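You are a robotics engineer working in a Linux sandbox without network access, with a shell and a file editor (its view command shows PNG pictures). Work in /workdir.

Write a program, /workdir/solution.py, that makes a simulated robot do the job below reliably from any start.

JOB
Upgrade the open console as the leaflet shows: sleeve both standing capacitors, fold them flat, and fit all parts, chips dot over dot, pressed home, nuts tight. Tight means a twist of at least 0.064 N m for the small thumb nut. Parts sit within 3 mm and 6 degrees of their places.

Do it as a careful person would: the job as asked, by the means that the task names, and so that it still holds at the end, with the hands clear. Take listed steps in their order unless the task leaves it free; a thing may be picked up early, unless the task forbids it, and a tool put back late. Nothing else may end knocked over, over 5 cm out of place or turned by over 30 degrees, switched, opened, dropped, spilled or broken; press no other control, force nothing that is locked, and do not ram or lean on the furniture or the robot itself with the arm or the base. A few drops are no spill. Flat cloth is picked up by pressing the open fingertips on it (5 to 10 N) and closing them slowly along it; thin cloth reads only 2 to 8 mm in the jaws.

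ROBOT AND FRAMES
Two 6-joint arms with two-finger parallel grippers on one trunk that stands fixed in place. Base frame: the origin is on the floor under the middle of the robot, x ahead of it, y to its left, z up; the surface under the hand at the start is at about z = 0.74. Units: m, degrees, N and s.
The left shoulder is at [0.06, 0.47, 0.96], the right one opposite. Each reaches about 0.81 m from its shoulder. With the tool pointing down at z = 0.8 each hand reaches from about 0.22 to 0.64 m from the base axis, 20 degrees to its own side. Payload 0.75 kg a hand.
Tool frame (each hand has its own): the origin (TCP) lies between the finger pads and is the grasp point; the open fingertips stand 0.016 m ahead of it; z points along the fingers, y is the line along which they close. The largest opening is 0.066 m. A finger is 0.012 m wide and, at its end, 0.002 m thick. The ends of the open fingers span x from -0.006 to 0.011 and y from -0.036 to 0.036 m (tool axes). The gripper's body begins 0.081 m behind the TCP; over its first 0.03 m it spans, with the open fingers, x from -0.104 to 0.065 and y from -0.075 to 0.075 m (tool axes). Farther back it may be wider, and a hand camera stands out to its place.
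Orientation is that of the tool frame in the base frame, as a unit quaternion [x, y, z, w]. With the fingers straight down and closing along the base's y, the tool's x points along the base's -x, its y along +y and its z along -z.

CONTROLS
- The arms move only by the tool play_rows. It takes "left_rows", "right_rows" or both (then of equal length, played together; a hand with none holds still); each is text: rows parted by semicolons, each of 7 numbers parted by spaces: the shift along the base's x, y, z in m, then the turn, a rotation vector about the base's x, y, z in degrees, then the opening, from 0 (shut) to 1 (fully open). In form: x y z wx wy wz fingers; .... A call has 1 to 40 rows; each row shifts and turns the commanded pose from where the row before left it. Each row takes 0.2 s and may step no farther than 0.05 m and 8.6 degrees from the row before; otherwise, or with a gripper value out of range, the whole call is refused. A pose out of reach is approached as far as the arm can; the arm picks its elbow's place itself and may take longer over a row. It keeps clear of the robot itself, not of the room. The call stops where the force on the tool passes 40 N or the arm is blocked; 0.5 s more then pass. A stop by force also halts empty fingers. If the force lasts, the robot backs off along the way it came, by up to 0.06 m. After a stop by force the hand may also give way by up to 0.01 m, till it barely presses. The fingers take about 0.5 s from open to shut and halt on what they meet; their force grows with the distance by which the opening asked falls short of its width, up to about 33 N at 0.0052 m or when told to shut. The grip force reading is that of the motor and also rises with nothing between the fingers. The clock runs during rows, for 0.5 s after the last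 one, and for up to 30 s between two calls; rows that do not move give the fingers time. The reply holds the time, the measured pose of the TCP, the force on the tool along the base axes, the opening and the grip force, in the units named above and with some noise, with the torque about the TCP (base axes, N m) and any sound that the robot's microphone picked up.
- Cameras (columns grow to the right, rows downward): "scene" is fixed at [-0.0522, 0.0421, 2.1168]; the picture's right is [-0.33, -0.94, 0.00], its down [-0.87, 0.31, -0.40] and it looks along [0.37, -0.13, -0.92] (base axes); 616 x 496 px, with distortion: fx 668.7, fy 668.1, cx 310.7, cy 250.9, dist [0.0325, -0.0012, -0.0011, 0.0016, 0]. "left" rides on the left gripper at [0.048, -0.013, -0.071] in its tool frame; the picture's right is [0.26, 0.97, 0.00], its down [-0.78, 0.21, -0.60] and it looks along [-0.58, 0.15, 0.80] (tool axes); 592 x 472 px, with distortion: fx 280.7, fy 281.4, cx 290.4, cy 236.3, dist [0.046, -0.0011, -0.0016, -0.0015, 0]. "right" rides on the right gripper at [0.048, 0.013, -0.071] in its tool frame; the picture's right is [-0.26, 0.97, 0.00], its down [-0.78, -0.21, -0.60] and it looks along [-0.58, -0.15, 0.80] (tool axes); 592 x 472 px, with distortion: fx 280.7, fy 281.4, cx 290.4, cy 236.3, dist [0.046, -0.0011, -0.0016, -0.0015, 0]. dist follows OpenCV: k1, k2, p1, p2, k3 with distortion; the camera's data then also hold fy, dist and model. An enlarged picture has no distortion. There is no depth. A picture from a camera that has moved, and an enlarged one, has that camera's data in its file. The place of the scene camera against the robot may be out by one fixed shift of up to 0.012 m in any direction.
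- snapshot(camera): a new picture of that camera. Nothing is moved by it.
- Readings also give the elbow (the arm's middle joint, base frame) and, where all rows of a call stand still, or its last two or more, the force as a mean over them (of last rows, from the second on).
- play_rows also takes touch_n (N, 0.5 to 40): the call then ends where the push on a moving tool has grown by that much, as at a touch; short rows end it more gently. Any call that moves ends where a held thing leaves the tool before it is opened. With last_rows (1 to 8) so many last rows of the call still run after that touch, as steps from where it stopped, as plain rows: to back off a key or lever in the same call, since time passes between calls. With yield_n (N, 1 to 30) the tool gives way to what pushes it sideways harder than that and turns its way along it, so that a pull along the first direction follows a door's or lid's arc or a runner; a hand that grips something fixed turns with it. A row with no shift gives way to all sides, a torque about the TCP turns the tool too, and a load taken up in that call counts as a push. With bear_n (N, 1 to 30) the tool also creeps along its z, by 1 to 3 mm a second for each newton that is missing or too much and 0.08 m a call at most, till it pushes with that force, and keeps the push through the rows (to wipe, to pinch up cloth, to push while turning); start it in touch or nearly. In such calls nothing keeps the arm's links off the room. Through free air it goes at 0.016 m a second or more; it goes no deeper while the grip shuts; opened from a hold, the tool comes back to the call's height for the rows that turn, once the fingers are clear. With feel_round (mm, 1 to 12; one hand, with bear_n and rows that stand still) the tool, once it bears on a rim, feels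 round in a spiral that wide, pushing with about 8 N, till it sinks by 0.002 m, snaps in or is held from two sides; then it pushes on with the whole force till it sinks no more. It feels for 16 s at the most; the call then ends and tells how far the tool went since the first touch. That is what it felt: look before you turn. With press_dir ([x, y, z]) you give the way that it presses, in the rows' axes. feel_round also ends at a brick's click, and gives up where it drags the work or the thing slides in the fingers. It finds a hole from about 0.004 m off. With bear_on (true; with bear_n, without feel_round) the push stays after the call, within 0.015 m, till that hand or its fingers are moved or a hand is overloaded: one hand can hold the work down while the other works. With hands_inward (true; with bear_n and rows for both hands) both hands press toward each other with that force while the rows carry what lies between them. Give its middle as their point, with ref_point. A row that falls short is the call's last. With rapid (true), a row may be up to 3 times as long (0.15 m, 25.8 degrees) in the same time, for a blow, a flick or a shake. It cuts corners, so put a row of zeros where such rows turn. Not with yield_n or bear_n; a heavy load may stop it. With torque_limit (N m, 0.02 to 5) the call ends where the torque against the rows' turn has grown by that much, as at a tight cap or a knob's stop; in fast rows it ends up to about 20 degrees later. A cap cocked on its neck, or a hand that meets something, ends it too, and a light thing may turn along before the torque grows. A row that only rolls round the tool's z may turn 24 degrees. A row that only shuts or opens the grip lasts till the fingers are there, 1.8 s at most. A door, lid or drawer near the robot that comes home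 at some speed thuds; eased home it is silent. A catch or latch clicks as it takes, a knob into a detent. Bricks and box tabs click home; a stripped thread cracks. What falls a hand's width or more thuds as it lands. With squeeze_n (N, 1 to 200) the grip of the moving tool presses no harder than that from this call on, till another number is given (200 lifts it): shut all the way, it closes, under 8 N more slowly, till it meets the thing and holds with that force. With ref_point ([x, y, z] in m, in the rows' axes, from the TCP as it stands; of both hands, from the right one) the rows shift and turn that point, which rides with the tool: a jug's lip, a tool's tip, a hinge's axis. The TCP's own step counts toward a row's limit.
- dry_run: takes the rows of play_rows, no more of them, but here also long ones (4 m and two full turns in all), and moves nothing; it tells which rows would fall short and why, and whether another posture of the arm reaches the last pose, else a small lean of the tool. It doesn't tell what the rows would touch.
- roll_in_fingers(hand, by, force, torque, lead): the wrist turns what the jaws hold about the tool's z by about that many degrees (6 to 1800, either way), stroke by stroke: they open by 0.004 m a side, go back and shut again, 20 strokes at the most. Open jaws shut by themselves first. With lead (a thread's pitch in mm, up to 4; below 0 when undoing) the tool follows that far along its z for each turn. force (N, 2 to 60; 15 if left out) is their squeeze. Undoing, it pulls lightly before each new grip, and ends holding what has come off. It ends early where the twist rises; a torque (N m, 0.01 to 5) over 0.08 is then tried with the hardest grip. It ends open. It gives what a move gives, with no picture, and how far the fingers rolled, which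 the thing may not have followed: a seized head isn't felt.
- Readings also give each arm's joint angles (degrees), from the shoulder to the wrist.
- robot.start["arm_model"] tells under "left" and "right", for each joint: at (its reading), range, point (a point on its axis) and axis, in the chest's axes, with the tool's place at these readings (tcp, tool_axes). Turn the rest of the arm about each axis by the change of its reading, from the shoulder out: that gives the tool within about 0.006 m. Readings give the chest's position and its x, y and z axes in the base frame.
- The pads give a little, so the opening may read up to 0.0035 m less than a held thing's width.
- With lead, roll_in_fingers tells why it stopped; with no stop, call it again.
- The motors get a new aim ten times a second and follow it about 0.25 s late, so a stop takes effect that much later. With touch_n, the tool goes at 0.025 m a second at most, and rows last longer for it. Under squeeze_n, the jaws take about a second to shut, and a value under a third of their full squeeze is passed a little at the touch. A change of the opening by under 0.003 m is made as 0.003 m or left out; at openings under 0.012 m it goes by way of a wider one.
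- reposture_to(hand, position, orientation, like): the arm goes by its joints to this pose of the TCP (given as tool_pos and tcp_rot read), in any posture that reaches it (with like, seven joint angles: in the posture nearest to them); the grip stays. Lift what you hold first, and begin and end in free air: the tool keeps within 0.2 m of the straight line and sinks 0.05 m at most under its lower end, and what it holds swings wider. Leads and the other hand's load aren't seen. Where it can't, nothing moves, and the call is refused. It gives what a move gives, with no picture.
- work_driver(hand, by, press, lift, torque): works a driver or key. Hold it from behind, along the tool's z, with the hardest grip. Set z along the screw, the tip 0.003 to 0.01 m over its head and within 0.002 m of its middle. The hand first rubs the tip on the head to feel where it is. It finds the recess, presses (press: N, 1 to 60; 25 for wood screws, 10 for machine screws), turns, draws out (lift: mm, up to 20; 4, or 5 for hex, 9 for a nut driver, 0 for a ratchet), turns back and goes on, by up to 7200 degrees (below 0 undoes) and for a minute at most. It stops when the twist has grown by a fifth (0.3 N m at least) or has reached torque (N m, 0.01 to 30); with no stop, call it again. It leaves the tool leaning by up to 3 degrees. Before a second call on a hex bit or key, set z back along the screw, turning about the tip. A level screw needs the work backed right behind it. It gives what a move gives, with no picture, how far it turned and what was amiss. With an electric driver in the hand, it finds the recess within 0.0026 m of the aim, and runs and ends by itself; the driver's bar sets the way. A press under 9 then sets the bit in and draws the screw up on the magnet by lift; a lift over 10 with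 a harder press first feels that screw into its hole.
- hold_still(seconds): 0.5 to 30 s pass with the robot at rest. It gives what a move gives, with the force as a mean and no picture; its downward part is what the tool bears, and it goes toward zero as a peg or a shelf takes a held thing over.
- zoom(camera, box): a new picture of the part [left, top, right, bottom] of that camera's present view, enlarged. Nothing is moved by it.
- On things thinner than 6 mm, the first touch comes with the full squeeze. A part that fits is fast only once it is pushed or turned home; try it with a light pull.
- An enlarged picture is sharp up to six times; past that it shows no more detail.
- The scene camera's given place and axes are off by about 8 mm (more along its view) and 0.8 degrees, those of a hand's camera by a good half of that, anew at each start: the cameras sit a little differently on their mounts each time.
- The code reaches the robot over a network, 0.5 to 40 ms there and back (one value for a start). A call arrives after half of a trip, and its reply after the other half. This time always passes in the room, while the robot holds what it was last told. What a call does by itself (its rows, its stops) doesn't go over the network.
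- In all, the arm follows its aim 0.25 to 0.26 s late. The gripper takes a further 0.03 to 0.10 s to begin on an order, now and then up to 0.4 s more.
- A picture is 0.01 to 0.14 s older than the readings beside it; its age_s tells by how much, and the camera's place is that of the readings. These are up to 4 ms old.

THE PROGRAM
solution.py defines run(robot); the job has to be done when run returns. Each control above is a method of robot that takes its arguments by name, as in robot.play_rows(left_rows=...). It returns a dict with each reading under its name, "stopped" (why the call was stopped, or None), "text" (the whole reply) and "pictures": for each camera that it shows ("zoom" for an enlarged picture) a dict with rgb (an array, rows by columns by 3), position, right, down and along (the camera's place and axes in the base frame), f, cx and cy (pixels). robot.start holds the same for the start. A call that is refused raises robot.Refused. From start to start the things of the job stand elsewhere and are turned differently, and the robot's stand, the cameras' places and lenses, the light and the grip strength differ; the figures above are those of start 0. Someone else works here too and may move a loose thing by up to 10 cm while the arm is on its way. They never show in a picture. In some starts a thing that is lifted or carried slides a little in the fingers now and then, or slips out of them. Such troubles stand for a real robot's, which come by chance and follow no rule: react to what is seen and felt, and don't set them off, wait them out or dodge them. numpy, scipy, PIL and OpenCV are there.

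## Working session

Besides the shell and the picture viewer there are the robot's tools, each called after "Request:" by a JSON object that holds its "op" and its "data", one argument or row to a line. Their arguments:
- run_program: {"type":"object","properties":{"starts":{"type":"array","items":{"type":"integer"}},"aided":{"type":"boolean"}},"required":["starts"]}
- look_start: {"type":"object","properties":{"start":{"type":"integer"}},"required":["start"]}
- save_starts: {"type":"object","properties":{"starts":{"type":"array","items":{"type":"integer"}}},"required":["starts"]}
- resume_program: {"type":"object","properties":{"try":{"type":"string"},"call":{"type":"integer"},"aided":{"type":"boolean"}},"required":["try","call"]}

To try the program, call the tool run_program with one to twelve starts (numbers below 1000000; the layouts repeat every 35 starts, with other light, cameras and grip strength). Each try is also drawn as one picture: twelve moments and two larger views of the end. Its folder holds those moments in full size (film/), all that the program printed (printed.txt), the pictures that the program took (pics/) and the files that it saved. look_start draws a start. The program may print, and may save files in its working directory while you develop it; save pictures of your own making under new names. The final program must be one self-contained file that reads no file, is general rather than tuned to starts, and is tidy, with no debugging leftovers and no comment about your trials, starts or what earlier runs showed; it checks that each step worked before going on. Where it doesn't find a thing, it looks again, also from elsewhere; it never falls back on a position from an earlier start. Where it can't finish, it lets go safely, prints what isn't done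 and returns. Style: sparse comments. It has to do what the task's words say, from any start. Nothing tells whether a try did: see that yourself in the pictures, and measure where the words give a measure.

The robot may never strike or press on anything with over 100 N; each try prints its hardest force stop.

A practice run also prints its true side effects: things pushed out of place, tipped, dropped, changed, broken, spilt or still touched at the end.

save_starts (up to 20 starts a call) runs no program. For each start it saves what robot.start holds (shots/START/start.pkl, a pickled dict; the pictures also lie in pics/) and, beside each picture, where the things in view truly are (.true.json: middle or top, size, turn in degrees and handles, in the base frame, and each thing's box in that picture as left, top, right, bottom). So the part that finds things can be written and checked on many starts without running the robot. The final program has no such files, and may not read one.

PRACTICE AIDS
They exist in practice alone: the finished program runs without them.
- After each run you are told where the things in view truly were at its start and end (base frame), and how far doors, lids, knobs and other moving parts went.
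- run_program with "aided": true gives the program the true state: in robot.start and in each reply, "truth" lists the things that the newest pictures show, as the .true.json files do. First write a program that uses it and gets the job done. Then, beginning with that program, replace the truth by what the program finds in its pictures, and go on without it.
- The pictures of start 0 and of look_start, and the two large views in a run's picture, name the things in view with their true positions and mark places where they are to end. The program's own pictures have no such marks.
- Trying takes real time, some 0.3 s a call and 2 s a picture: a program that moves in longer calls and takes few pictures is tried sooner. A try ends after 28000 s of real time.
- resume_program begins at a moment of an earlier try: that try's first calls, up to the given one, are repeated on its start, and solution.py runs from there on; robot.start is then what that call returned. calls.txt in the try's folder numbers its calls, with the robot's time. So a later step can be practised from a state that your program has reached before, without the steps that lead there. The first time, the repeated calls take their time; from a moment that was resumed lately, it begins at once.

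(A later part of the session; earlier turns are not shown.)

```bash
cd /workdir && cat src/a_base.py src/d_arm.py
```

```text
import functools
import itertools
import re

import cv2
import numpy as np
from scipy.optimize import linear_sum_assignment, linprog
from scipy.spatial.transform import Rotation
import spy  #dev

cv2.setNumThreads(1)

# Lengths are in millimetres and angles in radians; only the robot's controls use metres and degrees.
DEG = np.pi / 180
EX, EY, EZ = np.eye(3)


def rot(axis, angle=1.0):
    return cv2.Rodrigues(np.asarray(axis, float) * angle)[0]


def rotvec(R):
    return Rotation.from_matrix(R).as_rotvec()


def pose(R=None, p=(0, 0, 0)):
    M = np.eye(4)
    M[:3, 3] = p
    if R is not None:
        M[:3, :3] = R
    return M


def shift(*p):
    return pose(None, np.ravel(p))


def inv(M):
    return pose(M[:3, :3].T, -M[:3, :3].T @ M[:3, 3])


def apply(M, P):
    return np.asarray(P) @ M[:3, :3].T + M[:3, 3]


def twist(x):
    return pose(rot(x[3:]), x[:3])


def untwist(M):
    return np.r_[M[:3, 3], rotvec(M[:3, :3])]


def norm(v):
    return np.linalg.norm(v, axis=-1)


def unit(v):
    return v / (norm(v)[..., None] + 1e-12)


def angle(a, b):
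    return np.arccos(np.clip(np.sum(unit(a) * unit(b), -1), -1, 1))


def swing(a, b):
    """The shortest turn that takes direction a to direction b."""
    return rot(unit(np.cross(a, b)), angle(a, b))


def apart(A, B):
    d = untwist(inv(A) @ B)
    return norm(d[:3]), norm(d[3:])


def blend(A, B, s):
    turn = rot(rotvec(B[:3, :3] @ A[:3, :3].T), s)
    return pose(turn @ A[:3, :3], A[:3, 3] + s * (B[:3, 3] - A[:3, 3]))
from c_models import *


# ---------------------------------------------------------------- kinematics
# Joint vector: heading, shoulder, elbow, forearm roll, wrist pitch, hand roll.

def spin(axis, a):
    R = np.zeros(np.shape(a) + (3, 3))
    j, k = (axis + 1) % 3, (axis + 2) % 3
    R[..., axis, axis] = 1
    R[..., j, j] = R[..., k, k] = np.cos(a)
    R[..., k, j], R[..., j, k] = np.sin(a), -np.sin(a)
    return R


class Chain:
    """The arm as its motors read it."""

    def __init__(self, start, side):
        model = start['arm_model'][side]
        at = np.array(model['point']) * 1000
        self.shoulder = at[1] + np.array(start['chest position']) * 1000
        self.upper, self.fore = norm(at[3] - at[1]), norm(at[5] - at[3])
        self.hand = norm(np.array(model['tcp']) * 1000 - at[5])
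        self.sign = np.sign(model['axis'][0][2])
        outward = rot(EZ, self.sign * model['at'][0] * DEG) @ EX
        self.lean = np.arctan2((at[3] - at[1]) @ outward, (at[3] - at[1])[2]) - model['at'][1] * DEG

    def frames(self, q):
        """Tool pose, and each joint's axis and a point on it."""
        heading = spin(2, q[0])
        elbow = self.shoulder + heading @ spin(1, q[1] + self.lean)[:, 2] * self.upper
        fore = heading @ spin(1, q[1] + q[2])
        wrist = elbow + fore[:, 2] * self.fore
        rolled = fore @ spin(2, q[3])
        R = rolled @ spin(1, q[4]) @ spin(2, q[5])
        axes = np.array([EZ, heading[:, 1], heading[:, 1], fore[:, 2], rolled[:, 1], R[:, 2]])
        points = np.array([self.shoulder, self.shoulder, elbow, wrist, wrist, wrist])
        return pose(R, wrist + R[:, 2] * self.hand), axes, points

    def tool(self, q):
        return self.frames(q)[0]

    def jacobian(self, q):
        M, axes, points = self.frames(q)
        return np.r_[np.cross(axes, M[:3, 3] - points).T, axes.T]

    def joints(self, M):
        """Joint angles for one tool pose or many; NaN where it is too far."""
        w = M[..., :3, 3] - self.hand * M[..., :3, 2] - self.shoulder
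        r, d = norm(w[..., :2]), norm(w)
        c = (self.upper ** 2 + d * d - self.fore ** 2) / (2 * self.upper * d)
        a = np.arctan2(r, w[..., 2]) - np.arccos(np.where(np.abs(c) < 1, c, np.nan))
        b = np.arctan2(r - self.upper * np.sin(a), w[..., 2] - self.upper * np.cos(a))
        heading = np.arctan2(w[..., 1], w[..., 0])
        W = np.swapaxes(spin(2, heading) @ spin(1, b), -1, -2) @ M[..., :3, :3]
        return np.stack([heading, a - self.lean, b - a + self.lean, np.arctan2(W[..., 1, 2], W[..., 0, 2]),
                         np.arccos(np.clip(W[..., 2, 2], -1, 1)), np.arctan2(W[..., 2, 1], -W[..., 2, 0])], -1)

    def lead(self, q, slack):
        """The command that holds the joints at q, each at a share (-1 to 1) of its friction."""
        M, axes, points = self.frames(q)
        upper, fore, hand = np.diff([*points[1:4], M[:3, 3]], axis=0) @ [np.cos(q[0]), np.sin(q[0]), 0] / 300
        wrist = 0.28 * axes[3:5] @ np.cross(EZ, M[:3, 2])
        sag = np.array([0, -upper - 0.68 * fore - 0.36 * hand, -0.4 * fore - 0.1 * hand, *wrist, 0]) * DEG
        return q + sag + slack * (FRICTION + np.abs(sag) * [0, 0.46, 0.1, 0, 0, 0])

    def read(self, reply, side):
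        """Joint angles that agree best with all the readings of a reply."""
        angles = np.array(reply[side + '_joint angles'])[[0, 1, 3, 4, 5, 6]] * DEG
        q = angles * [self.sign, 1, 1, self.sign, 1, self.sign]
        M, axes, points = self.frames(q)
        R = Rotation.from_quat(reply[side + '_tcp_rot']).as_matrix()
        elbow = np.cross(axes, points[2] - points).T * (np.arange(6) < 2)
        J = np.r_[self.jacobian(q), elbow, np.eye(6)]
        miss = np.r_[np.array(reply[side + '_tool_pos']) * 1000 - M[:3, 3], rotvec(R @ M[:3, :3].T),
                     np.array(reply[side + '_elbow']) * 1000 - points[2], np.zeros(6)]
        w = 1 / np.repeat([0.08, 0.06 * DEG, 0.1, 0.05 * DEG], [3, 3, 3, 6])
        return q + np.linalg.lstsq(J * w[:, None], miss * w, rcond=None)[0]


LOWEST = np.array([-100, -60, 34, -115, 14, -165]) * DEG
HIGHEST = np.array([100, 66, 150, 115, 118, 165]) * DEG
FRICTION = np.array([0.1, 0.47, 0.27, 0.06, 0.1, 0.09]) * DEG
GIVE = np.array([0.4, 0.21, 0.18, 0.9, 0.9, 2.0]) * DEG / 1000
JAWS = 66.0


class Trouble(Exception):
    """A step that did not go as planned."""


class Hopeless(Trouble):
    """A step that is not worth another try."""


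class Arm:
    """One arm: moves it in spite of friction, and learns from pictures where it truly is."""

    def __init__(self, robot, side):
        self.robot, self.side = robot, side
        self.chain = Chain(robot.start, side)
        self.offsets, self.base, self.sightings, self.heard = np.zeros(6), np.eye(4), [], []
        self.note(robot.start)
        self.mount = inv(self.chain.tool(self.q)) @ camera_pose(robot.start['pictures'][side])
        self.opening, self.load = JAWS, None
        self.lose_aim()

    def note(self, reply):
        self.reply, self.q = reply, self.chain.read(reply, self.side)
        self.gap = reply[self.side + '_finger_gap'] * 1000
        self.force, self.torque = np.array(reply[self.side + '_force']), np.array(reply[self.side + '_ft_torque'])
        self.heard += sounds(reply)

    def lose_aim(self):
        self.goal, self.trim, self.slack = self.q.copy(), np.zeros(6), np.zeros(6)
        self.aim, self.adrift = self.command(), True

    def tool_at(self, q):
        return self.base @ self.chain.tool(q + self.offsets)

    @property
    def tool(self):
        return self.tool_at(self.q)

    @property
    def tips(self):
        return apply(self.tool, TIP_MIDDLE)

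    def solve(self, M):
        return self.chain.joints(inv(self.base) @ M) - self.offsets

    def reaches(self, q, spare=0.0):
        return np.all((q > LOWEST + spare) & (q < HIGHEST - spare), -1)

    def repose(self, q):
        """Goes to a pose in free air in a way that makes the commanded pose known."""
        M = self.chain.tool(self.chain.lead(q, 0))
        like = np.insert(q * [self.chain.sign, 1, 1, self.chain.sign, 1, self.chain.sign], 2, 0) / DEG
        try:
            self.note(self.robot.reposture_to(hand=self.side, position=list(M[:3, 3] / 1000), like=list(like),
                                              orientation=list(Rotation.from_matrix(M[:3, :3]).as_quat())))
        except self.robot.Refused:
            return
        self.lose_aim()
        if not self.reply['stopped']:
            self.aim, self.adrift = M, False

    def send(self, aims, pace=1.0, rest=0, **options):
        """Plays rows through the commanded poses; pace is the share of the longest allowed row."""
        rows = []
        for M in aims:
            move, turn = M[:3, 3] - self.aim[:3, 3], rotvec(M[:3, :3] @ self.aim[:3, :3].T) / DEG
            n = int(max(norm(move) / 49, norm(turn) / 8.5) / pace) + 1
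            rows += [np.r_[move / 1000, turn] / n] * n
            self.aim = M
        rows += [np.zeros(6)] * rest
        for first in range(0, len(rows), 40):
            text = ';'.join(' '.join(f'{v:.6f}' for v in (*row, np.clip(self.opening / JAWS, 0, 1))) for row in rows[first:first + 40])
            self.note(self.robot.play_rows(**{self.side + '_rows': text}, **options))
            if self.reply['stopped'] or 'out of reach' in self.reply['text']:
                self.lose_aim()
                raise Trouble(self.reply['stopped'] or 'out of reach')

    def through(self, qs, pace=1.0, rest=1, learn=1.0):
        """Moves through joint poses, leading each joint by its friction; learn is the weight on a miss in height."""
        aims, far = [], np.max(np.abs(qs[-1] - self.goal)) > 6 * DEG
        self.trim *= np.clip(1.2 - np.max(np.abs(qs[-1] - self.goal)) / (20 * DEG), 0, 1)
        for q in qs:
            way = np.clip((q - self.goal) / (0.12 * DEG), -1, 1)
            self.slack = self.slack + np.abs(way) * (np.sign(way) - self.slack)
            self.goal = q
            aims.append(self.command())
        self.send(aims, pace, rest)
        if learn is not None:
            self.correct(0.8 if far else 0.55, learn)

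    def tip_jacobian(self):
        J = self.chain.jacobian(self.q)
        J[:3] += np.cross(J[3:].T, TIP * self.chain.tool(self.q)[:3, 2]).T
        return J

    def correct(self, gain, height=1.0, rest=1.0):
        """Trims the command against what the fingertips miss of their goal, mostly with the wrist."""
        J = self.tip_jacobian()
        miss = np.clip(J @ (self.goal - self.q), -5, 5) * [rest, rest, height, rest, rest, rest]
        ready = (np.array([0.12, 0.3, 0.1, 0.5, 0.5, 0.5]) * DEG) ** 2
        tolerance = np.diag(np.array([0.25, 0.25, 1.2, 0.4 * DEG, 0.4 * DEG, 0.3 * DEG]) ** 2)
        self.trim = np.clip(self.trim + gain * ready * (J.T @ np.linalg.solve(J * ready @ J.T + tolerance, miss)),
                            -2 * DEG, 2 * DEG)

    def command(self, extra=0.0):
        return self.chain.tool(self.chain.lead(self.goal, self.slack) + self.trim + extra)

    def sway(self, radius):
        """Circles the fingertips twice, by the joints that have little friction."""
        turns = np.linspace(0, 4 * np.pi, 21)[1:]
        offsets = np.array([np.cos(turns), np.sin(turns)]) * radius * np.sin(turns / 4)
        J, ready = self.tip_jacobian()[:2], np.array([0.15, 0, 0, 1, 1, 0])
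        self.send([self.command(step) for step in ready * (np.linalg.solve(J * ready @ J.T, offsets).T @ J)], rest=1)

    def relax(self):
        """Takes off any push without moving."""
        self.goal, self.slack = self.q.copy(), np.zeros(6)
        self.send([self.command()], rest=1)

    def line(self, M, step=12.0, **how):
        """Moves the tool along a straight line."""
        here = self.tool_at(self.goal)
        far, turn = apart(here, M)
        n = int(max(far / step, turn / (6 * DEG))) + 1
        qs = self.solve(np.array([blend(here, M, (k + 1) / n) for k in range(n)]))
        if not np.all(self.reaches(qs, -3.5 * DEG)):
            raise Trouble('out of reach')
        self.through(qs, **how)

    def rise(self, height):
        goal = shift(0, 0, height) @ self.tool
        if self.reaches(self.solve(goal), -3 * DEG):
            self.line(goal, learn=None)
        else:
            self.through([self.q + np.array([0, -1, 0, 0, 1, 0]) * height / 480], learn=None)

    def roll(self, q, to, pace=2.7, rest=1, **options):
        """Holds the arm at q and rolls the hand, which shakes the friction off the other joints."""
        turn = to - self.goal[5]
        n = int(abs(turn) / (8.5 * pace * DEG)) + 1
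        self.goal, self.slack = np.r_[q[:5], self.goal[5]], np.zeros(6)
        aims = [self.command() @ pose(rot(EZ, turn * k / n)) for k in range(n + 1)]
        self.goal[5] = to
        self.send(aims, pace + 0.01, rest, **options)

    def twist(self, anew=False):
        """The torque with which the hand turns clockwise about the fingers."""
        if anew:
            self.send([], rest=4)
        spy.log('twist', self.q[5] / DEG, -self.torque @ self.chain.tool(self.q)[:3, 2], (self.goal - self.q)[5] / DEG, self.gap)  #dev
        return -self.torque @ self.chain.tool(self.q)[:3, 2]

    def grip(self, opening, squeeze=None, rest=2):
        self.opening = float(np.clip(opening, 0, JAWS))
        self.send([], rest=rest, **({'squeeze_n': squeeze} if squeeze else {}))

    def push(self, forces, rest=2):
        """Pushes with the fingertips at their goal, by each of the forces in turn."""
        M, axes, points = self.chain.frames(self.goal)
        levers = np.cross(axes, apply(M, TIP_MIDDLE) - points) @ self.base[:3, :3].T
        torques = np.reshape(forces, (-1, 3)) @ levers.T
        self.slack = np.where(np.abs(torques[-1]) > 300, np.sign(torques[-1]), self.slack)
        self.send([self.command(GIVE * torque) for torque in torques], 0.25, rest)

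    def look(self, box=(0, 0, 592, 472), settle=True):
        if settle:
            self.note(self.robot.hold_still(seconds=0.5))
        reply = self.robot.zoom(camera=self.side, box=[int(round(v)) for v in box])
        self.heard += sounds(reply)
        view = View(reply['pictures']['zoom'], self.tool @ self.mount)
        block_fingers(view, self.mount, self.gap)
        spy.keep(view, self)  #dev
        return view

    def look_at(self, point, size, settle=True):
        """An enlarged picture that is about size wide at the point."""
        lens = self.robot.start['pictures'][self.side]
        height, width = lens['rgb'].shape[:2]
        c = apply(inv(self.tool @ self.mount), point)
        u = c[:2] / max(c[2], 1) * lens['f'] + [lens['cx'], lens['cy']]
        share = np.clip(size * lens['f'] / max(c[2], 1) / height, 1 / 6, 1)
        extent = share * np.array([width, height])
        corner = np.clip(u - extent / 2, 0, [width, height] - extent)
        return self.look(np.r_[corner, corner + extent], settle)

    def find_mount(self):
        """Measures where the camera sits on the hand from the outline of the fingers."""
        shots = []
        for opening in (22, JAWS):
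            self.grip(opening)
            view = self.look(settle=False)
            view.blocked[:] = 0
            view.camera = self.mount
            shots.append((FingerOutline(self.gap), view))
        steps = np.stack(np.meshgrid(*[np.arange(-24, 24.1, 1.5)] * 3), -1).reshape(-1, 3)
        score = -0.001 * norm(steps)
        for outline, view in shots:
            matcher = Matcher(view, 5)
            P, along, out, tone = (v[::3] for v in outline.edges(None)[:4])
            n = project_edges(view, inv(self.mount), P, along, out)[2]
            for point, way in zip(P, n):
                score += matcher.support(view.project(point + steps), way, -1) / len(P)
        best = None
        for k in np.argsort(-score)[[0, 5, 20]]:
            M = shift(steps[k])
            for reach in (12, 6):
                prior, scores = stiffness(6, 0.5), []
                for outline, view in shots:
                    fit = fit_edges(outline, view, M, reach, prior, M if scores else shift(steps[k]))
                    M, prior = fit.pose, prior + fit.info
                    scores.append(fit.score)
            if best is None or sum(scores) > best[0]:
                best = sum(scores), M
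        spy.log('mount', best[0], (inv(best[1]) @ self.mount)[:3, 3])  #dev
        if best[0] > 1.2:
            self.mount = inv(best[1]) @ self.mount
        return best[0] > 1.2

    def learn(self, tool, info):
        """Takes in a true tool pose, with its information in the tool's axes, for the present readings."""
        self.sightings.append((self.q, tool, info))
        prior = np.r_[np.array([1.2, 0.7, 0.9, 3, 2, 3]) * DEG, 60, 60, 1.5, np.array([0.15, 0.15, 10]) * DEG] ** -2
        about = shift(450, 0, 750)
        x = np.r_[self.offsets, untwist(inv(about) @ self.base @ about)]
        for _ in range(4):
            A, b = np.diag(prior), -prior * x
            for q, true, weight in self.sightings:
                M = self.tool_at(q)
                back = np.kron(np.eye(2), M[:3, :3].T)
                moved = np.eye(6)
                moved[:3, 3:] = np.cross(np.eye(3), M[:3, 3] - about[:3, 3]).T
                turned = np.kron(np.eye(2), self.base[:3, :3]) @ self.chain.jacobian(q + self.offsets)
                J, miss = back @ np.c_[turned, moved], untwist(inv(M) @ true)
                weight = weight / (1 + (miss @ weight @ miss / 40 if len(self.sightings) > 3 else 0))
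                A, b = A + J.T @ weight @ J, b + J.T @ weight @ miss
            x = x + np.linalg.solve(A, b)
            self.offsets, self.base = x[:6], about @ twist(x[6:]) @ inv(about)


def sounds(reply):
    return re.findall(r'\w+', ' '.join(re.findall(r'^heard: (.*)', reply['text'], re.M)))


def camera_pose(picture):
    u, _, v = np.linalg.svd(np.array([picture['right'], picture['down'], picture['along']]).T)
    return pose(u @ v, np.array(picture['position']) * 1000)


def carried(info, X):
    """The information on a pose M, restated for the pose M X."""
    A = np.kron(np.eye(2), X[:3, :3])
    A[:3, 3:] = np.cross(X[:3, 3], X[:3, :3].T).T
    return A.T @ info @ A
```

```bash
cd /workdir && cat src/g_paint.py src/g_sight.py
```

```text
from f_bench import *


# ---------------------------------------------------------------- telling the parts from the bench

# Colours are red over green, blue over green and brightness, all as logarithms.
PAINTS = {
    'black': [((-0.07, 0.1), (-0.1, 0.09), (0, 4.72)), ((-0.4, 0.15), (-0.2, 0.3), (0, 4.1))],
    'hole': [((-0.1, 0.4), (-0.9, 0.1), (0, 4.8))],
    'white': [((-0.1, 0.1), (-0.1, 0.14), (5.25, 9))], 'grey': [((-0.06, 0.07), (-0.08, 0.08), (4.85, 9))],
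    'gold': [((0.02, 0.45), (-2, -0.33), (3.6, 9)), ((-0.05, 0.2), (-0.4, -0.12), (5.45, 9))],
    'orange': [((0.25, 0.9), (-1.2, -0.15), (4.6, 9))], 'purple': [((0.05, 0.7), (0.2, 1.1), (4.2, 9))],
    'green': [((-2, -0.25), (-0.45, -0.04), (4.2, 9))], 'yellow': [((-0.03, 0.3), (-2, -0.3), (4.8, 9))],
    'red': [((0.6, 2), (-0.3, 0.2), (4.2, 9))], 'print': [((-0.07, 0.1), (-0.1, 0.09), (0, 9))], 'any': [],
    'dot': [((-0.1, 0.15), (-0.2, 0.14), (5.15, 9))]}
# For each ground: its colour, how much darker a shadow makes it, and how well it tells the light.
GROUNDS = {'blue': ((-0.29, 0.19, 5.15), 0.55, 1), 'beige': ((0.05, -0.14, 5.3), 0.3, 0.5), 'slate': ((0, 0.02, 4.62), 0.1, 0.1),
           'pink': ((0.33, 0.1, 5.3), 0.5, 0.02), 'rim': ((0, 0.02, 4.5), 2, 0.001), 'green': ((-0.95, -0.26, 4.7), 0.5, 0.03)}
OUTLINE = len(PAINTS) + 1


def paint_map(shape, view, M):
    """The paints that the view shows of a shape, numbered from one, and the pixel where that map starts."""
    eye, u = apply(inv(M), view.camera[:3, 3]), view.project(apply(M, corners(shape.lo, shape.hi)))
    size = np.array(view.blocked.shape[::-1])
    corner = np.clip(u.min(0), 0, size - 1).astype(int)
    canvas = np.zeros((np.clip(u.max(0) + 2, corner + 1, size).astype(int) - corner)[::-1], np.uint8)
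    pieces = [p for p in shape.pieces if p.paint and (not p.flat or (eye - p.middle)[p.axis] * p.facing > 0)]
    for p in sorted(pieces, key=lambda p: 1 if p.flat else -norm(p.middle - eye)):
        view.fill(canvas, M, p.points, list(PAINTS).index(p.paint) + 1, corner)
    return canvas, corner


@functools.cache
def stencils(kind, lie, grain):
    """For each heading, where the main paints and the outline of a lying part are, seen from above."""
    size = 2 * int(kind.radius / grain) + 3
    above = View({'rgb': np.zeros((size, size, 3)), 'f': 1e4 / grain, 'cx': size // 2, 'cy': size // 2},
                 pose(rot(EX, np.pi), 1e4 * EZ))
    out = []
    for turn in np.arange(0, 360 if kind is JACK else 180, 180 if kind.round and abs(kind.lies[lie][2, 2]) > 0.9 else 12) * DEG:
        canvas = np.zeros((size, size), np.uint8)
        seen, (x, y) = paint_map(kind.sketch, above, pose(rot(EZ, turn)) @ kind.lies[lie])
        canvas[y:y + len(seen), x:x + seen.shape[1]] = seen
        masks = {k: np.float32(canvas == k) for k in range(1, OUTLINE) if np.sum(canvas == k) > 0.025 * np.count_nonzero(canvas)}
        if 1 in masks:
            masks[OUTLINE] = np.float32(canvas > 0) - cv2.erode(np.float32(canvas > 0), cv2.getStructuringElement(cv2.MORPH_CROSS, (3, 3)))
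        out.append((turn, masks))
    return out


def settle(kind, M, terrain, lean=True):
    """Poses in which a part may come to rest near M: as it is, on what lies under its middle, or leaning."""
    poses = []
    for _ in range(2):
        middle = apply(M, kind.hull[0].middle)
        d = apply(M, kind.skin) - middle
        ground = np.minimum(terrain.height(middle + d * (1 - 1.5 / np.maximum(norm(d[:, :2]), 1.5))[:, None]), FLOOR + 45)
        if not poses:
            poses = [shift(0, 0, np.median(ground) - middle[2] - d[:, 2].min()) @ M]
            if np.ptp(ground) == 0 or not lean:
                return poses
        z, a, b = linprog([1, 0, 0], -np.c_[np.ones(len(d)), d[:, :2]], d[:, 2] - ground,
                          bounds=[(None, None), (-0.26, 0.26), (-0.26, 0.26)]).x
        M = shift(*middle[:2], z) @ pose(rot([b, -a, 0])) @ shift(-middle) @ M
    far, turn = apart(M, poses[0])
    return poses + [M] * bool(far > 1.5 or turn > 4 * DEG)


def odds(kind, M):
    """Less than one for a way of lying that is rare for the kind."""
    if kind in (SLEEVE, JACK) or M[2, 2] > 0.7:
        return 1.0
    return 1.0 if kind in CHIPS and M[2, 2] < -0.7 else 0.6


def about_middle(kind, M, mm, degrees):
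    """A prior on a part's pose from doubts along the world's axes, about its middle."""
    return carried(stiffness(mm, degrees), inv(shift(apply(M, kind.middle))) @ M)


class Sight:
    """A picture, and how much more each pixel looks like each paint than like the bare bench."""

    def __init__(self, bench, view, point):
        self.view = view
        self.scale = view.f / max(apply(inv(view.camera), point)[2], 50)
        self.small = small = view.shrunk(min(2.2 / self.scale, 0.7))
        self.grain = view.f / small.f / self.scale
        ground = np.zeros(small.blocked.shape, np.uint8)
        tray, mat = (fit_edges(shape, view, M, 4 * self.scale, stiffness((3, 3, 0.1), (0.02, 0.02, 0.1)), finest=1.5).pose
                     for shape, M in ((TRAY, bench.tray), (MAT_EDGE, bench.mat)))
        layers = [(p, mat, p.paint) for p in (TABLE_TOP, MAT, *MAT_LINES, LEAFLET)]
        layers += [(p, tray, p.paint) for p in (TRAY_FLOOR, TRAY_LABEL, *TRAY.pieces)]
        layers += [(p, bench.console, 'green' if k == 1 else None) for k, p in enumerate(bench.board().pieces) if p.paint != 'gold']
        for p, M, name in layers:
            small.fill(ground, M, p.points, list(GROUNDS).index(name) + 1 if name else 0)
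        ground[small.blocked > 0] = 0
        red, green, blue = cv2.split(small.rgb.astype(np.float32) + 15)
        colour = np.log([red / green, blue / green, (red + green + blue) / 3])
        strange, dim, light, weight = np.ones(ground.shape, np.float32), np.zeros(ground.shape, np.float32), 0 * colour, 1e-9
        near = np.ones((2 * int(1.7 / self.grain) + 1,) * 2, np.uint8)
        for k, (nominal, shade, trust) in enumerate(GROUNDS.values()):
            here = ground == k + 1
            if np.count_nonzero(here) < 30:
                continue
            pixels = colour[:, here][:, ::5]
            pixels = pixels[:, norm(pixels[:2].T - nominal[:2]) < 0.2 + 0.3 * abs(nominal[0])]
            usual = (np.median(pixels, 1) if pixels.shape[1] > 5 else np.float32(nominal))[:, None, None]
            a, b, c = off = colour - usual
            plain = here & (a * a + b * b < 0.03) & (np.abs(c) < 0.25 + shade)
            plain &= np.abs(c - self._closed(c, plain) + 0.05) < 0.1 + 0.15 * shade
            share = self._spread(plain) + 0.01
            local = np.array([self._spread(v * plain) for v in off]) / share
            a, b, c = off - local
            dim += here * (1 if k == 2 else np.clip((4.95 - usual[2] - local[2]) / 0.5, 0, 0.8) * (k < 2))
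            far = (a * a + b * b) / (0.1 + 0.25 * abs(nominal[0])) ** 2 + np.maximum(np.maximum(c - 0.08, -c - shade), 0) ** 2 / 0.02
            np.minimum(strange, 1 - np.exp(-far), out=strange, where=cv2.dilate(np.uint8(here), near) > 0)
            light += trust * share * (local + (usual - np.float32(nominal)[:, None, None]))
            weight += trust * share
        colour -= light / weight
        self.open = cv2.erode(np.uint8(ground > 0), near[:3, :3], borderValue=0).astype(np.float32)
        self.evidence = np.zeros((OUTLINE + 1,) + ground.shape, np.float32)
        clear = self.open * (cv2.morphologyEx(ground, cv2.MORPH_GRADIENT, np.pad(near, 1, 'edge')) == 0)
        self.matchers = Matcher(small, 1, 0), Matcher(small, 3, 0)
        self.rewards = np.array([clear * (6 + 3 * dim), 7 * clear]), np.array([clear * (3 + 0.5 * dim), 1.4 * clear])
        self.evidence[OUTLINE] = clear * dim * (4 * self.matchers[0].maps[1].max(0) - 1)
        self.gains = np.zeros_like(self.evidence)
        for k, looks in enumerate(PAINTS.values()):
            far = [sum(np.square((c - c.clip(*within)) / soft) for c, within, soft in zip(colour, look, (0.09, 0.09, 0.2)))
                   for look in looks]
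            like = np.exp(-np.min(far, 0, initial=20)) if looks else 0.8 - 0.3 * strange
            self.evidence[k + 1] = (strange * (1.25 * like - 0.25) + (1 - strange) * (0.88 * like - 1)) * self.open
            self.gains[k + 1] = self.evidence[k + 1] * (1 - 0.4 * dim) - self.open * (0.25 - 0.2 * dim)
        self.gains[1 + list(PAINTS).index('dot')] *= 4

    def _closed(self, image, valid):
        """The image with dark patches of a part's size filled in."""
        window = np.ones((int(10 / self.grain) | 1,) * 2, np.uint8)
        small = cv2.morphologyEx(np.where(valid, cv2.blur(image, (3, 3)), -9)[::4, ::4], cv2.MORPH_OPEN, window[:3, :3])
        small = cv2.dilate(small, window)
        return cv2.resize(cv2.erode(np.where(small > -9, small, 9), window), image.shape[::-1], interpolation=cv2.INTER_NEAREST)

    def _spread(self, image):
        small = cv2.resize(np.float32(image), None, fx=1 / 8, fy=1 / 8, interpolation=cv2.INTER_AREA)
        return cv2.resize(cv2.GaussianBlur(small, (0, 0), 2 / self.grain), image.shape[::-1])

    def weigh(self, kind, M, reach=0):
        """How much of the picture a part explains, in square millimetres, at the best place within reach of M."""
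        view, (h, w), middle = self.small, self.open.shape, apply(M, kind.middle)
        seen, corner = paint_map(kind.sketch, view, M)
        local = inv(view.camera) @ M
        P, along, out, tone, weight, _, _ = kind.sketch.edges(inv(local)[:3, 3])
        _, u, n = project_edges(view, local, P, along, out)
        ticks = np.unique(np.round(np.linspace(-reach, reach, min(2 * reach + 1, 9)) / self.grain)).astype(np.int32)

        def at(x, y):
            x, y = np.clip(np.int32(x) + ticks[:, None], 0, w - 1), np.clip(np.int32(y) + ticks[:, None], 0, h - 1)
            return (x + w * y[:, None]).reshape(len(ticks) ** 2, -1)

        rows, columns = np.nonzero(seen)
        skip = 1 + len(rows) // 500 * (reach > 0)
        rows, columns = rows[::skip], columns[::skip]
        cells, area = at(columns + corner[0], rows + corner[1]), skip * (apply(inv(view.camera), middle)[2] / view.f) ** 2
        worth = area * self.gains.take(cells + h * w * np.int32(seen[rows, columns])).sum(1)
        inner = sample(np.pad(seen, 1), (u + n * 2 / self.grain - corner + 1)[None])[0] > 0
        marks = at(*np.round(u).T)
        matcher = self.matchers[reach > 3]
        y, x = (v // int(matcher.stride) for v in np.divmod(marks, w))
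        support = matcher.maps[tone + 1, matcher.way(n), y, x]
        reward, toll = (v.take(marks + h * w * np.int32(inner)) for v in self.rewards)
        worth += (support * reward - toll) @ weight * kind.sketch.step
        k = np.argmax(worth)
        step = ticks[[k % len(ticks), k // len(ticks)]]
        worth = min(worth[k], worth[k] * odds(kind, M))
        return Part(kind, shift(view.on_level(view.project(middle) + step, middle[2]) - middle) @ M, worth,
                    worth / (area * self.open.take(cells[k]).sum() + 20))

    def judge(self, kind, M):
        """Weighs a pose that is already exact; a chip also has to show its dot."""
        part = self.weigh(kind, M)
        dot = dot_shows(self.view, kind, M)
        if dot is False:
            part.worth, part.likeness = 0.6 * part.worth, 0.6 * part.likeness
        part.dotted = bool(dot)
        return part

    def polish(self, kind, M, tilt=3):
        fit = fit_edges(kind.shape, self.view, M, 2 * self.scale, about_middle(kind, M, (3, 3, 1), (tilt, tilt, 6)))
        return self.judge(kind, fit.pose)

    def guesses(self, kind, point, radius):
        """Rough poses of parts that may lie within the radius of a point."""
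        grain = max(1.2, kind.radius / 14)
        n, margin = int(radius / grain), int(kind.radius / grain) + 1
        steps = np.arange(-n - margin, n + margin + 1) * grain
        grid = np.stack(np.meshgrid(point[0] + steps, point[1] - steps, [point[2] + 6]), -1)[:, :, 0]
        u, inner = self.small.project(grid), grid[margin:-margin, margin:-margin]
        maps = functools.cache(lambda k: sample(cv2.blur(self.evidence[k], (3, 3)), u) * np.float32(self.small.free(u, 0)))
        for lie, rest in enumerate(kind.lies):
            turns, masks = zip(*stencils(kind, lie, grain))
            area = sum(mask.sum() for k, mask in masks[0].items() if k != OUTLINE)
            if sum(np.sum(maps(k) > 0.3) for k in masks[0]) < 0.12 * area:
                continue
            sums = np.array([sum(cv2.matchTemplate(maps(k), mask, cv2.TM_CCORR) for k, mask in m.items() if maps(k).any())
                             for m in masks])
            best = sums.max(0)
            for _ in range(5):
                i, j = np.unravel_index(np.argmax(best), best.shape)
                if best[i, j] < 0.08 * area:
                    break
                yield Part(kind, pose(rot(EZ, turns[np.argmax(sums[:, i, j])]), inner[i, j]) @ rest, best[i, j] * grain ** 2)
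                cv2.circle(best, (int(j), int(i)), int(max(0.8 * kind.radius, 9) / grain), 0, -1)

    def parts(self, kinds, point, radius, terrain):
        """Weighed fits of parts within the radius of a point."""
        fits, eye = [], self.view.camera[:3, 3]
        for guess in strongest([g for kind in kinds for g in self.guesses(kind, point, radius)], 0.1, 36):
            kind = guess.kind
            for turn in (0, 180)[:2 if len(kind.likes) == 1 and kind is not JACK else 1]:
                M = settle(kind, turned(kind, guess.pose, turn), terrain, False)[0]
                middle, top = apply(M, kind.middle), apply(M, kind.outer)[:, 2].max()
                above = 0.5 * (middle[2] + top) - point[2] - 6
                fits.append(self.weigh(kind, shift((eye - middle) * [1, 1, 0] * above / (eye[2] - middle[2])) @ M, 7))
        better = []
        for fit in strongest([f for f in fits if f.likeness > -0.2], 0.0, 8):
            kind = fit.kind
            fit = max([self.weigh(kind, turned(kind, fit.pose, turn), 3) for turn in (-7, 0, 7)], key=lambda f: f.worth)
            if fit.likeness > -0.1:
                better += [self.weigh(kind, M, 2) for M in settle(kind, fit.pose, terrain)]
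        fits = [self.polish(fit.kind, fit.pose) for fit in strongest([f for f in better if f.likeness > 0.02], 0.0, 5)]
        return [f for f in fits if f.likeness > 0.1 and f.worth > 30 and in_view(self.view, f) > 0.5]


def in_view(view, part):
    return view.free(view.project(apply(part.pose, part.kind.skin))).mean()


def dot_shows(view, kind, M):
    """Whether a chip's dot is where M has it; None where the view can't tell."""
    if kind not in CHIPS:
        return None
    middle = next(p.middle for p in kind.shape.pieces if p.paint == 'dot')
    ring = spin(2, np.arange(12) * 30 * DEG) @ EX
    u = view.project(apply(M, middle + np.array([0.8 * ring, 3.3 * ring])))
    if not view.free(u[0]).all() or angle(view.camera[:3, 3] - M[:3, 3], M[:3, 2]) > 62 * DEG:
        return None
    inside, outside = sample(view.soft(0.7), u)[..., 2] + 10
    return bool(np.sort(inside)[2] > 1.2 * np.median(outside))


def turned(kind, M, degrees):
    middle = apply(M, kind.hull[0].middle)
    return shift(middle) @ pose(rot(EZ, degrees * DEG)) @ shift(-middle) @ M


def strongest(fits, share, most):
    """Leaves out the fits that have many better ones, or a far better one, in their place."""
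    worth, radius = np.array([f.worth for f in fits]), np.array([f.kind.radius for f in fits])
    middles = np.array([f.middle[:2] for f in fits])
    rivals = [worth[(norm(middles - at) < 0.5 * radius) & (worth > f.worth)] for f, at in zip(fits, middles)]
    return [f for f, better in zip(fits, rivals) if len(better) < most and f.worth > share * better.max(initial=0) - 300 * (share == 0)]


def overlap(a, b):
    """The share of the smaller of two lying parts that the other covers, seen from above."""
    A, B = (cv2.convexHull(apply(p.pose, p.kind.outer)[:, :2].astype(np.float32)) for p in (a, b))
    return cv2.intersectConvexConvex(A, B)[0] / min(cv2.contourArea(A), cv2.contourArea(B))


def share_out(fits, wanted):
    """The fits that best make up the wanted kinds, with no two in one place."""
    places = []
    for fit in sorted(fits, key=lambda f: -f.worth):
        place = next((p for p in places if overlap(p[0], fit) > 0.35), None)
        places.append([fit]) if place is None else place.append(fit)
    table = [[next((f for f in place if f.kind is kind), None) for kind in wanted] for place in places]
    worth = np.array([[f.worth if f else 0 for f in row] for row in table]).reshape(len(places), len(wanted))
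    return [table[i][j] for i, j in zip(*linear_sum_assignment(-worth)) if table[i][j]]
from g_paint import *


# ---------------------------------------------------------------- looking for parts

class Eyes(Bench):
    """Keeps clues to where parts lie, and shares the missing kinds out among them."""

    def __init__(self, robot):
        super().__init__(robot)
        self.clues, self.phantoms = [], []

    def clear_for(self, arm):
        for other in self.arms:
            if other is not arm and effort(other.q, self.parking(other)) > 12 * DEG:
                self.park(other)

    def look_down(self, point, distance, size, arms=None, whim=0.0):
        """A picture of a point from as nearly overhead as can be; whim is how far off that it may be by chance."""
        land, best = self.terrain(), (np.inf, None, None)
        wish = unit(np.r_[np.tan(whim) * unit(self.random.normal(size=2)), -1])
        for farther in (0, 40, 90):
            for arm in arms or self.arms:
                q, rays = viewpoints(arm, point, distance + farther, land)
                cost = angle(rays, wish) + 0.1 * effort(q, arm.goal) + 0.1 * (effort(arm.q, self.parking(arm)) < 12 * DEG)
                if len(q) and cost.min() < best[0]:
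                    best = cost.min(), arm, q[np.argmin(cost)]
            if best[0] < 50 * DEG:
                break
        _, arm, q = best
        if arm is None:
            return None
        self.clear_for(arm)
        arm.opening = JAWS
        travel(arm, q, land)
        return arm.look_at(point, size)

    def find_tray(self):
        """Finds the tray from a picture of each end."""
        guess, views = shift(*(self.console[:2, 3] - [20, 0]), FLOOR), []
        for attempt in range(3):
            for arm, side in zip(self.arms, (-1, 1)):
                view = self.look_down(apply(guess, [0, 220 * side, 0]), 380, 480, [arm], 0.2 * attempt)
                views += [view] * (view is not None)
            starts = [shift(x, y, 0) @ guess for x in (-40, 0, 40) for y in (-40, 0, 40)]
            score, self.tray = best_in_views(TRAY, views[-2:], starts)
            if score > 0.4:
                self.mat = self.tray
                return
        raise Trouble('the tray was not found')

    def wanted(self):
        kinds = [kind for kind, _ in STEPS]
        for part in {*self.fitted, *[arm.load for arm in self.arms if arm.load]}:
            kinds.remove(part.kind)
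        return kinds

    def kinds(self):
        return [kind for kind in KINDS if kind in self.wanted()]

    def on_console(self, point):
        return bool(np.all(np.abs(apply(inv(self.console), point)[:2]) < [131, 86]))

    def ground(self, point):
        return np.r_[point[:2], FLOOR + PCB * self.on_console(point)]

    def sort_clues(self):
        self.loose = share_out(self.clues, self.wanted())
        self.clutter = [c for c in self.clues if c.likeness > 0.5 and all(overlap(c, p) < 0.2 for p in self.loose)]

    def forget(self, part):
        self.clues = [c for c in self.clues if overlap(c, part) < 0.2]
        self.sort_clues()

    def take_in(self, view, point, radius, studied=0):
        found = Sight(self, view, point).parts(self.kinds(), point, radius, self.terrain(bare=True))
        for clue in found:
            clue.studied = studied
            doubtful = self.on_console(clue.middle) or any(overlap(clue, p) > 0.5 for p in self.phantoms)
            if clue.likeness > 0.4 or not doubtful:
                self.clues.append(clue)
        self.sort_clues()
        spy.show(view, 'look', *[(p.kind.sketch, p.pose) for p in self.loose if p in found]); spy.state('look', point=point, radius=radius, tray=self.tray, mat=self.mat, console=self.console, seen=view.n)  #dev

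    def scan(self, points, distance, radius, whim=0.0, until=None):
        """Looks round each point in turn, till there is a fair clue to the given kind."""
        for point in points:
            point = self.ground(point)
            view = self.look_down(point, distance, 2 * radius + 80, whim=whim)
            if view is not None:
                before = list(self.loose)
                self.take_in(view, point, radius)
                if any(p.kind is until and p.likeness > 0.35 and p not in before for p in self.loose):
                    return True
        return False

    def grid(self, xs, ys):
        return [apply(self.mat, [x, y, 0]) for row, y in enumerate(ys) for x in xs[::1 - 2 * (row % 2)]]

    def survey(self):
        self.find_tray()
        views = [(point, self.look_down(point, 300, 245, [self.arms[int(point[1] > -10)]]))
                 for point in self.grid((-130, 0, 130), (375, 250, 125, 0, -125, -250, -375))]
        views = [(point, view) for point, view in views if view is not None]
        ends = [min(views, key=lambda v: norm(v[0] - apply(self.tray, [-150, y, 0])))[1] for y in (-220, 220)]
        self.mat, self.surveyed = mat_under(self.tray, ends), True
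        spy.log('tray', untwist(self.tray), untwist(inv(self.tray) @ self.mat))  #dev
        while views:
            point, view = views.pop()
            self.take_in(view, point, 80)
        spy.log('survey', *[f'\n    {p.kind.name} {p.middle} up {p.pose[2, 2]:.2f} worth {p.worth:.0f} like {p.likeness:.2f} {p.dotted}' for p in self.loose + self.clutter])  #dev

    def study(self, part):
        """Replaces the clues at a part's place by what a close picture shows."""
        point, radius = self.ground(part.middle), 24
        view = self.look_down(point, 170, 120, whim=0.25 * min(part.studied, 1))
        if view is None:
            part.studied += 1
            return
        self.clues = [c for c in self.clues if c is not part and (norm((c.middle - point)[:2]) > radius - 4 or in_view(view, c) < 0.8)]
        self.take_in(view, point, radius, part.studied + 1)
        spy.log('study', part.kind.name, point, *[f'{p.kind.name} {p.middle} up {p.pose[2, 2]:.2f} worth {p.worth:.0f} like {p.likeness:.2f} {p.dotted};' for p in self.loose if norm(p.middle - point) < 40])  #dev

    def look_round(self, kind, point):
        """Looks for a part that has been moved or dropped near a point."""
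        spy.log('look round', kind.name, point)  #dev
        if not self.scan([point], 330, 110, until=kind):
            self.scan([point + [x, y, 0] for x, y in ((-60, -60), (60, -60), (60, 60), (-60, 60))], 260, 70, 0.15, kind)

    def recheck(self, part):
        self.study(part)
        if not any(p.kind is part.kind and p.likeness > 0.2 and norm((p.middle - part.middle)[:2]) < 30 for p in self.loose):
            self.look_round(part.kind, part.middle)

    def search(self, kind, attempt):
        """Looks over the whole bench again, in another way at each attempt."""
        spy.log('search', kind.name, attempt)  #dev
        strips = self.grid((-168,), np.arange(-210, 211, 70)) + self.grid((168,), np.arange(210, -211, -70))
        board = [apply(self.console, [x, y, 0]) for x, y in ((-85, -42), (0, -42), (85, -42), (85, 42), (0, 42), (-85, 42))]
        ways = [(self.grid((-150, -30, 90, 170), np.arange(-420, 421, 120)), 250, 70), (strips, 180, 42), (board, 200, 52),
                (self.grid((-140, 0, 140), np.arange(520, -521, -130)), 300, 80)]
        if kind in (SLEEVE, MEMORY, GRAPHICS, SINK):
            ways[:2] = ways[1::-1]
        self.scan(*ways[attempt % len(ways)], 0.1 + 0.05 * attempt, kind)

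    def see_console(self, view, screens=(), near=None):
        """Measures the console in a picture; tells whether that went well."""
        board = self.board()
        fit = track(board, view, self.console, 5, stiffness(4, 1), screens=screens, grain=0.5)
        if fit.score < 0.58:
            wide = track(board, view, self.console, 22, stiffness(10, 2), (-4, -2, 0, 2, 4), screens)
            fit = wide if wide.score > fit.score + 0.05 else fit
        spy.log('console', fit.score, fit.seen, untwist(inv(self.console) @ fit.pose) / [1, 1, 1, DEG, DEG, DEG])  #dev
        if fit.score > 0.48:
            self.set_console(fit.pose, near)
        return fit if fit.score > 0.48 else None

    def check_console(self):
        """Finds the console again after it may have been moved."""
        for attempt in range(4):
            view = self.look_down(apply(self.console, [0, 0, PCB]), 260, 260, whim=0.2 * attempt)
            if view is not None:
                rough = track(self.board(), view, self.console, 45, stiffness(20, 3), range(-12, 13, 3))
                if rough.score > 0.45:
                    self.set_console(rough.pose)
                    return self.see_console(view)
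            if attempt == 1:
                self.clear_for(self.arms[0])
                self.set_console(self.find_console(self.arms[0])[1].pose)


def best_in_views(shape, views, starts):
    """The level pose of a large shape that suits all the views best, and its score."""
    prior, best = stiffness((20, 20, 1), (0.3, 0.3, 1)), (0.0, starts[0])
    for view in views:
        M = max((track(shape, view, M, 25, prior, grain=1.6) for M in starts), key=lambda f: f.score).pose
        fits = [fit_edges(shape, other, M, 10, prior) for other in views]
        best = max(best, (np.mean([f.score for f in fits]), blend(fits[0].pose, fits[-1].pose, 0.5)), key=lambda b: b[0])
    return best[0], level(best[1], FLOOR)


def mat_under(tray, views):
    """The mat's pose: the shift from the tray's at which its edge stands out most."""
    steps, score = np.array([[x, y, 0] for x in range(-25, 26) for y in range(-25, 26)]), 0
    for view in views:
        P, _, out, tone, *_ = MAT_EDGE.edges(apply(inv(tray), view.camera[:3, 3]))
        u = [view.project(apply(tray, (P + side * out)[(tone < 0) & (P[:, 0] < -150)] + steps[:, None])) for side in (-1.2, 1.2)]
        inside, outside = (sample(view.soft(1.5), v).sum(2) + 30 for v in u)
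        score += np.sum(np.clip(np.log(outside / inside), 0, 0.5) * view.free(u[0]) * view.free(u[1]), 1)
    return tray @ shift(steps[np.argmax(score)])
```

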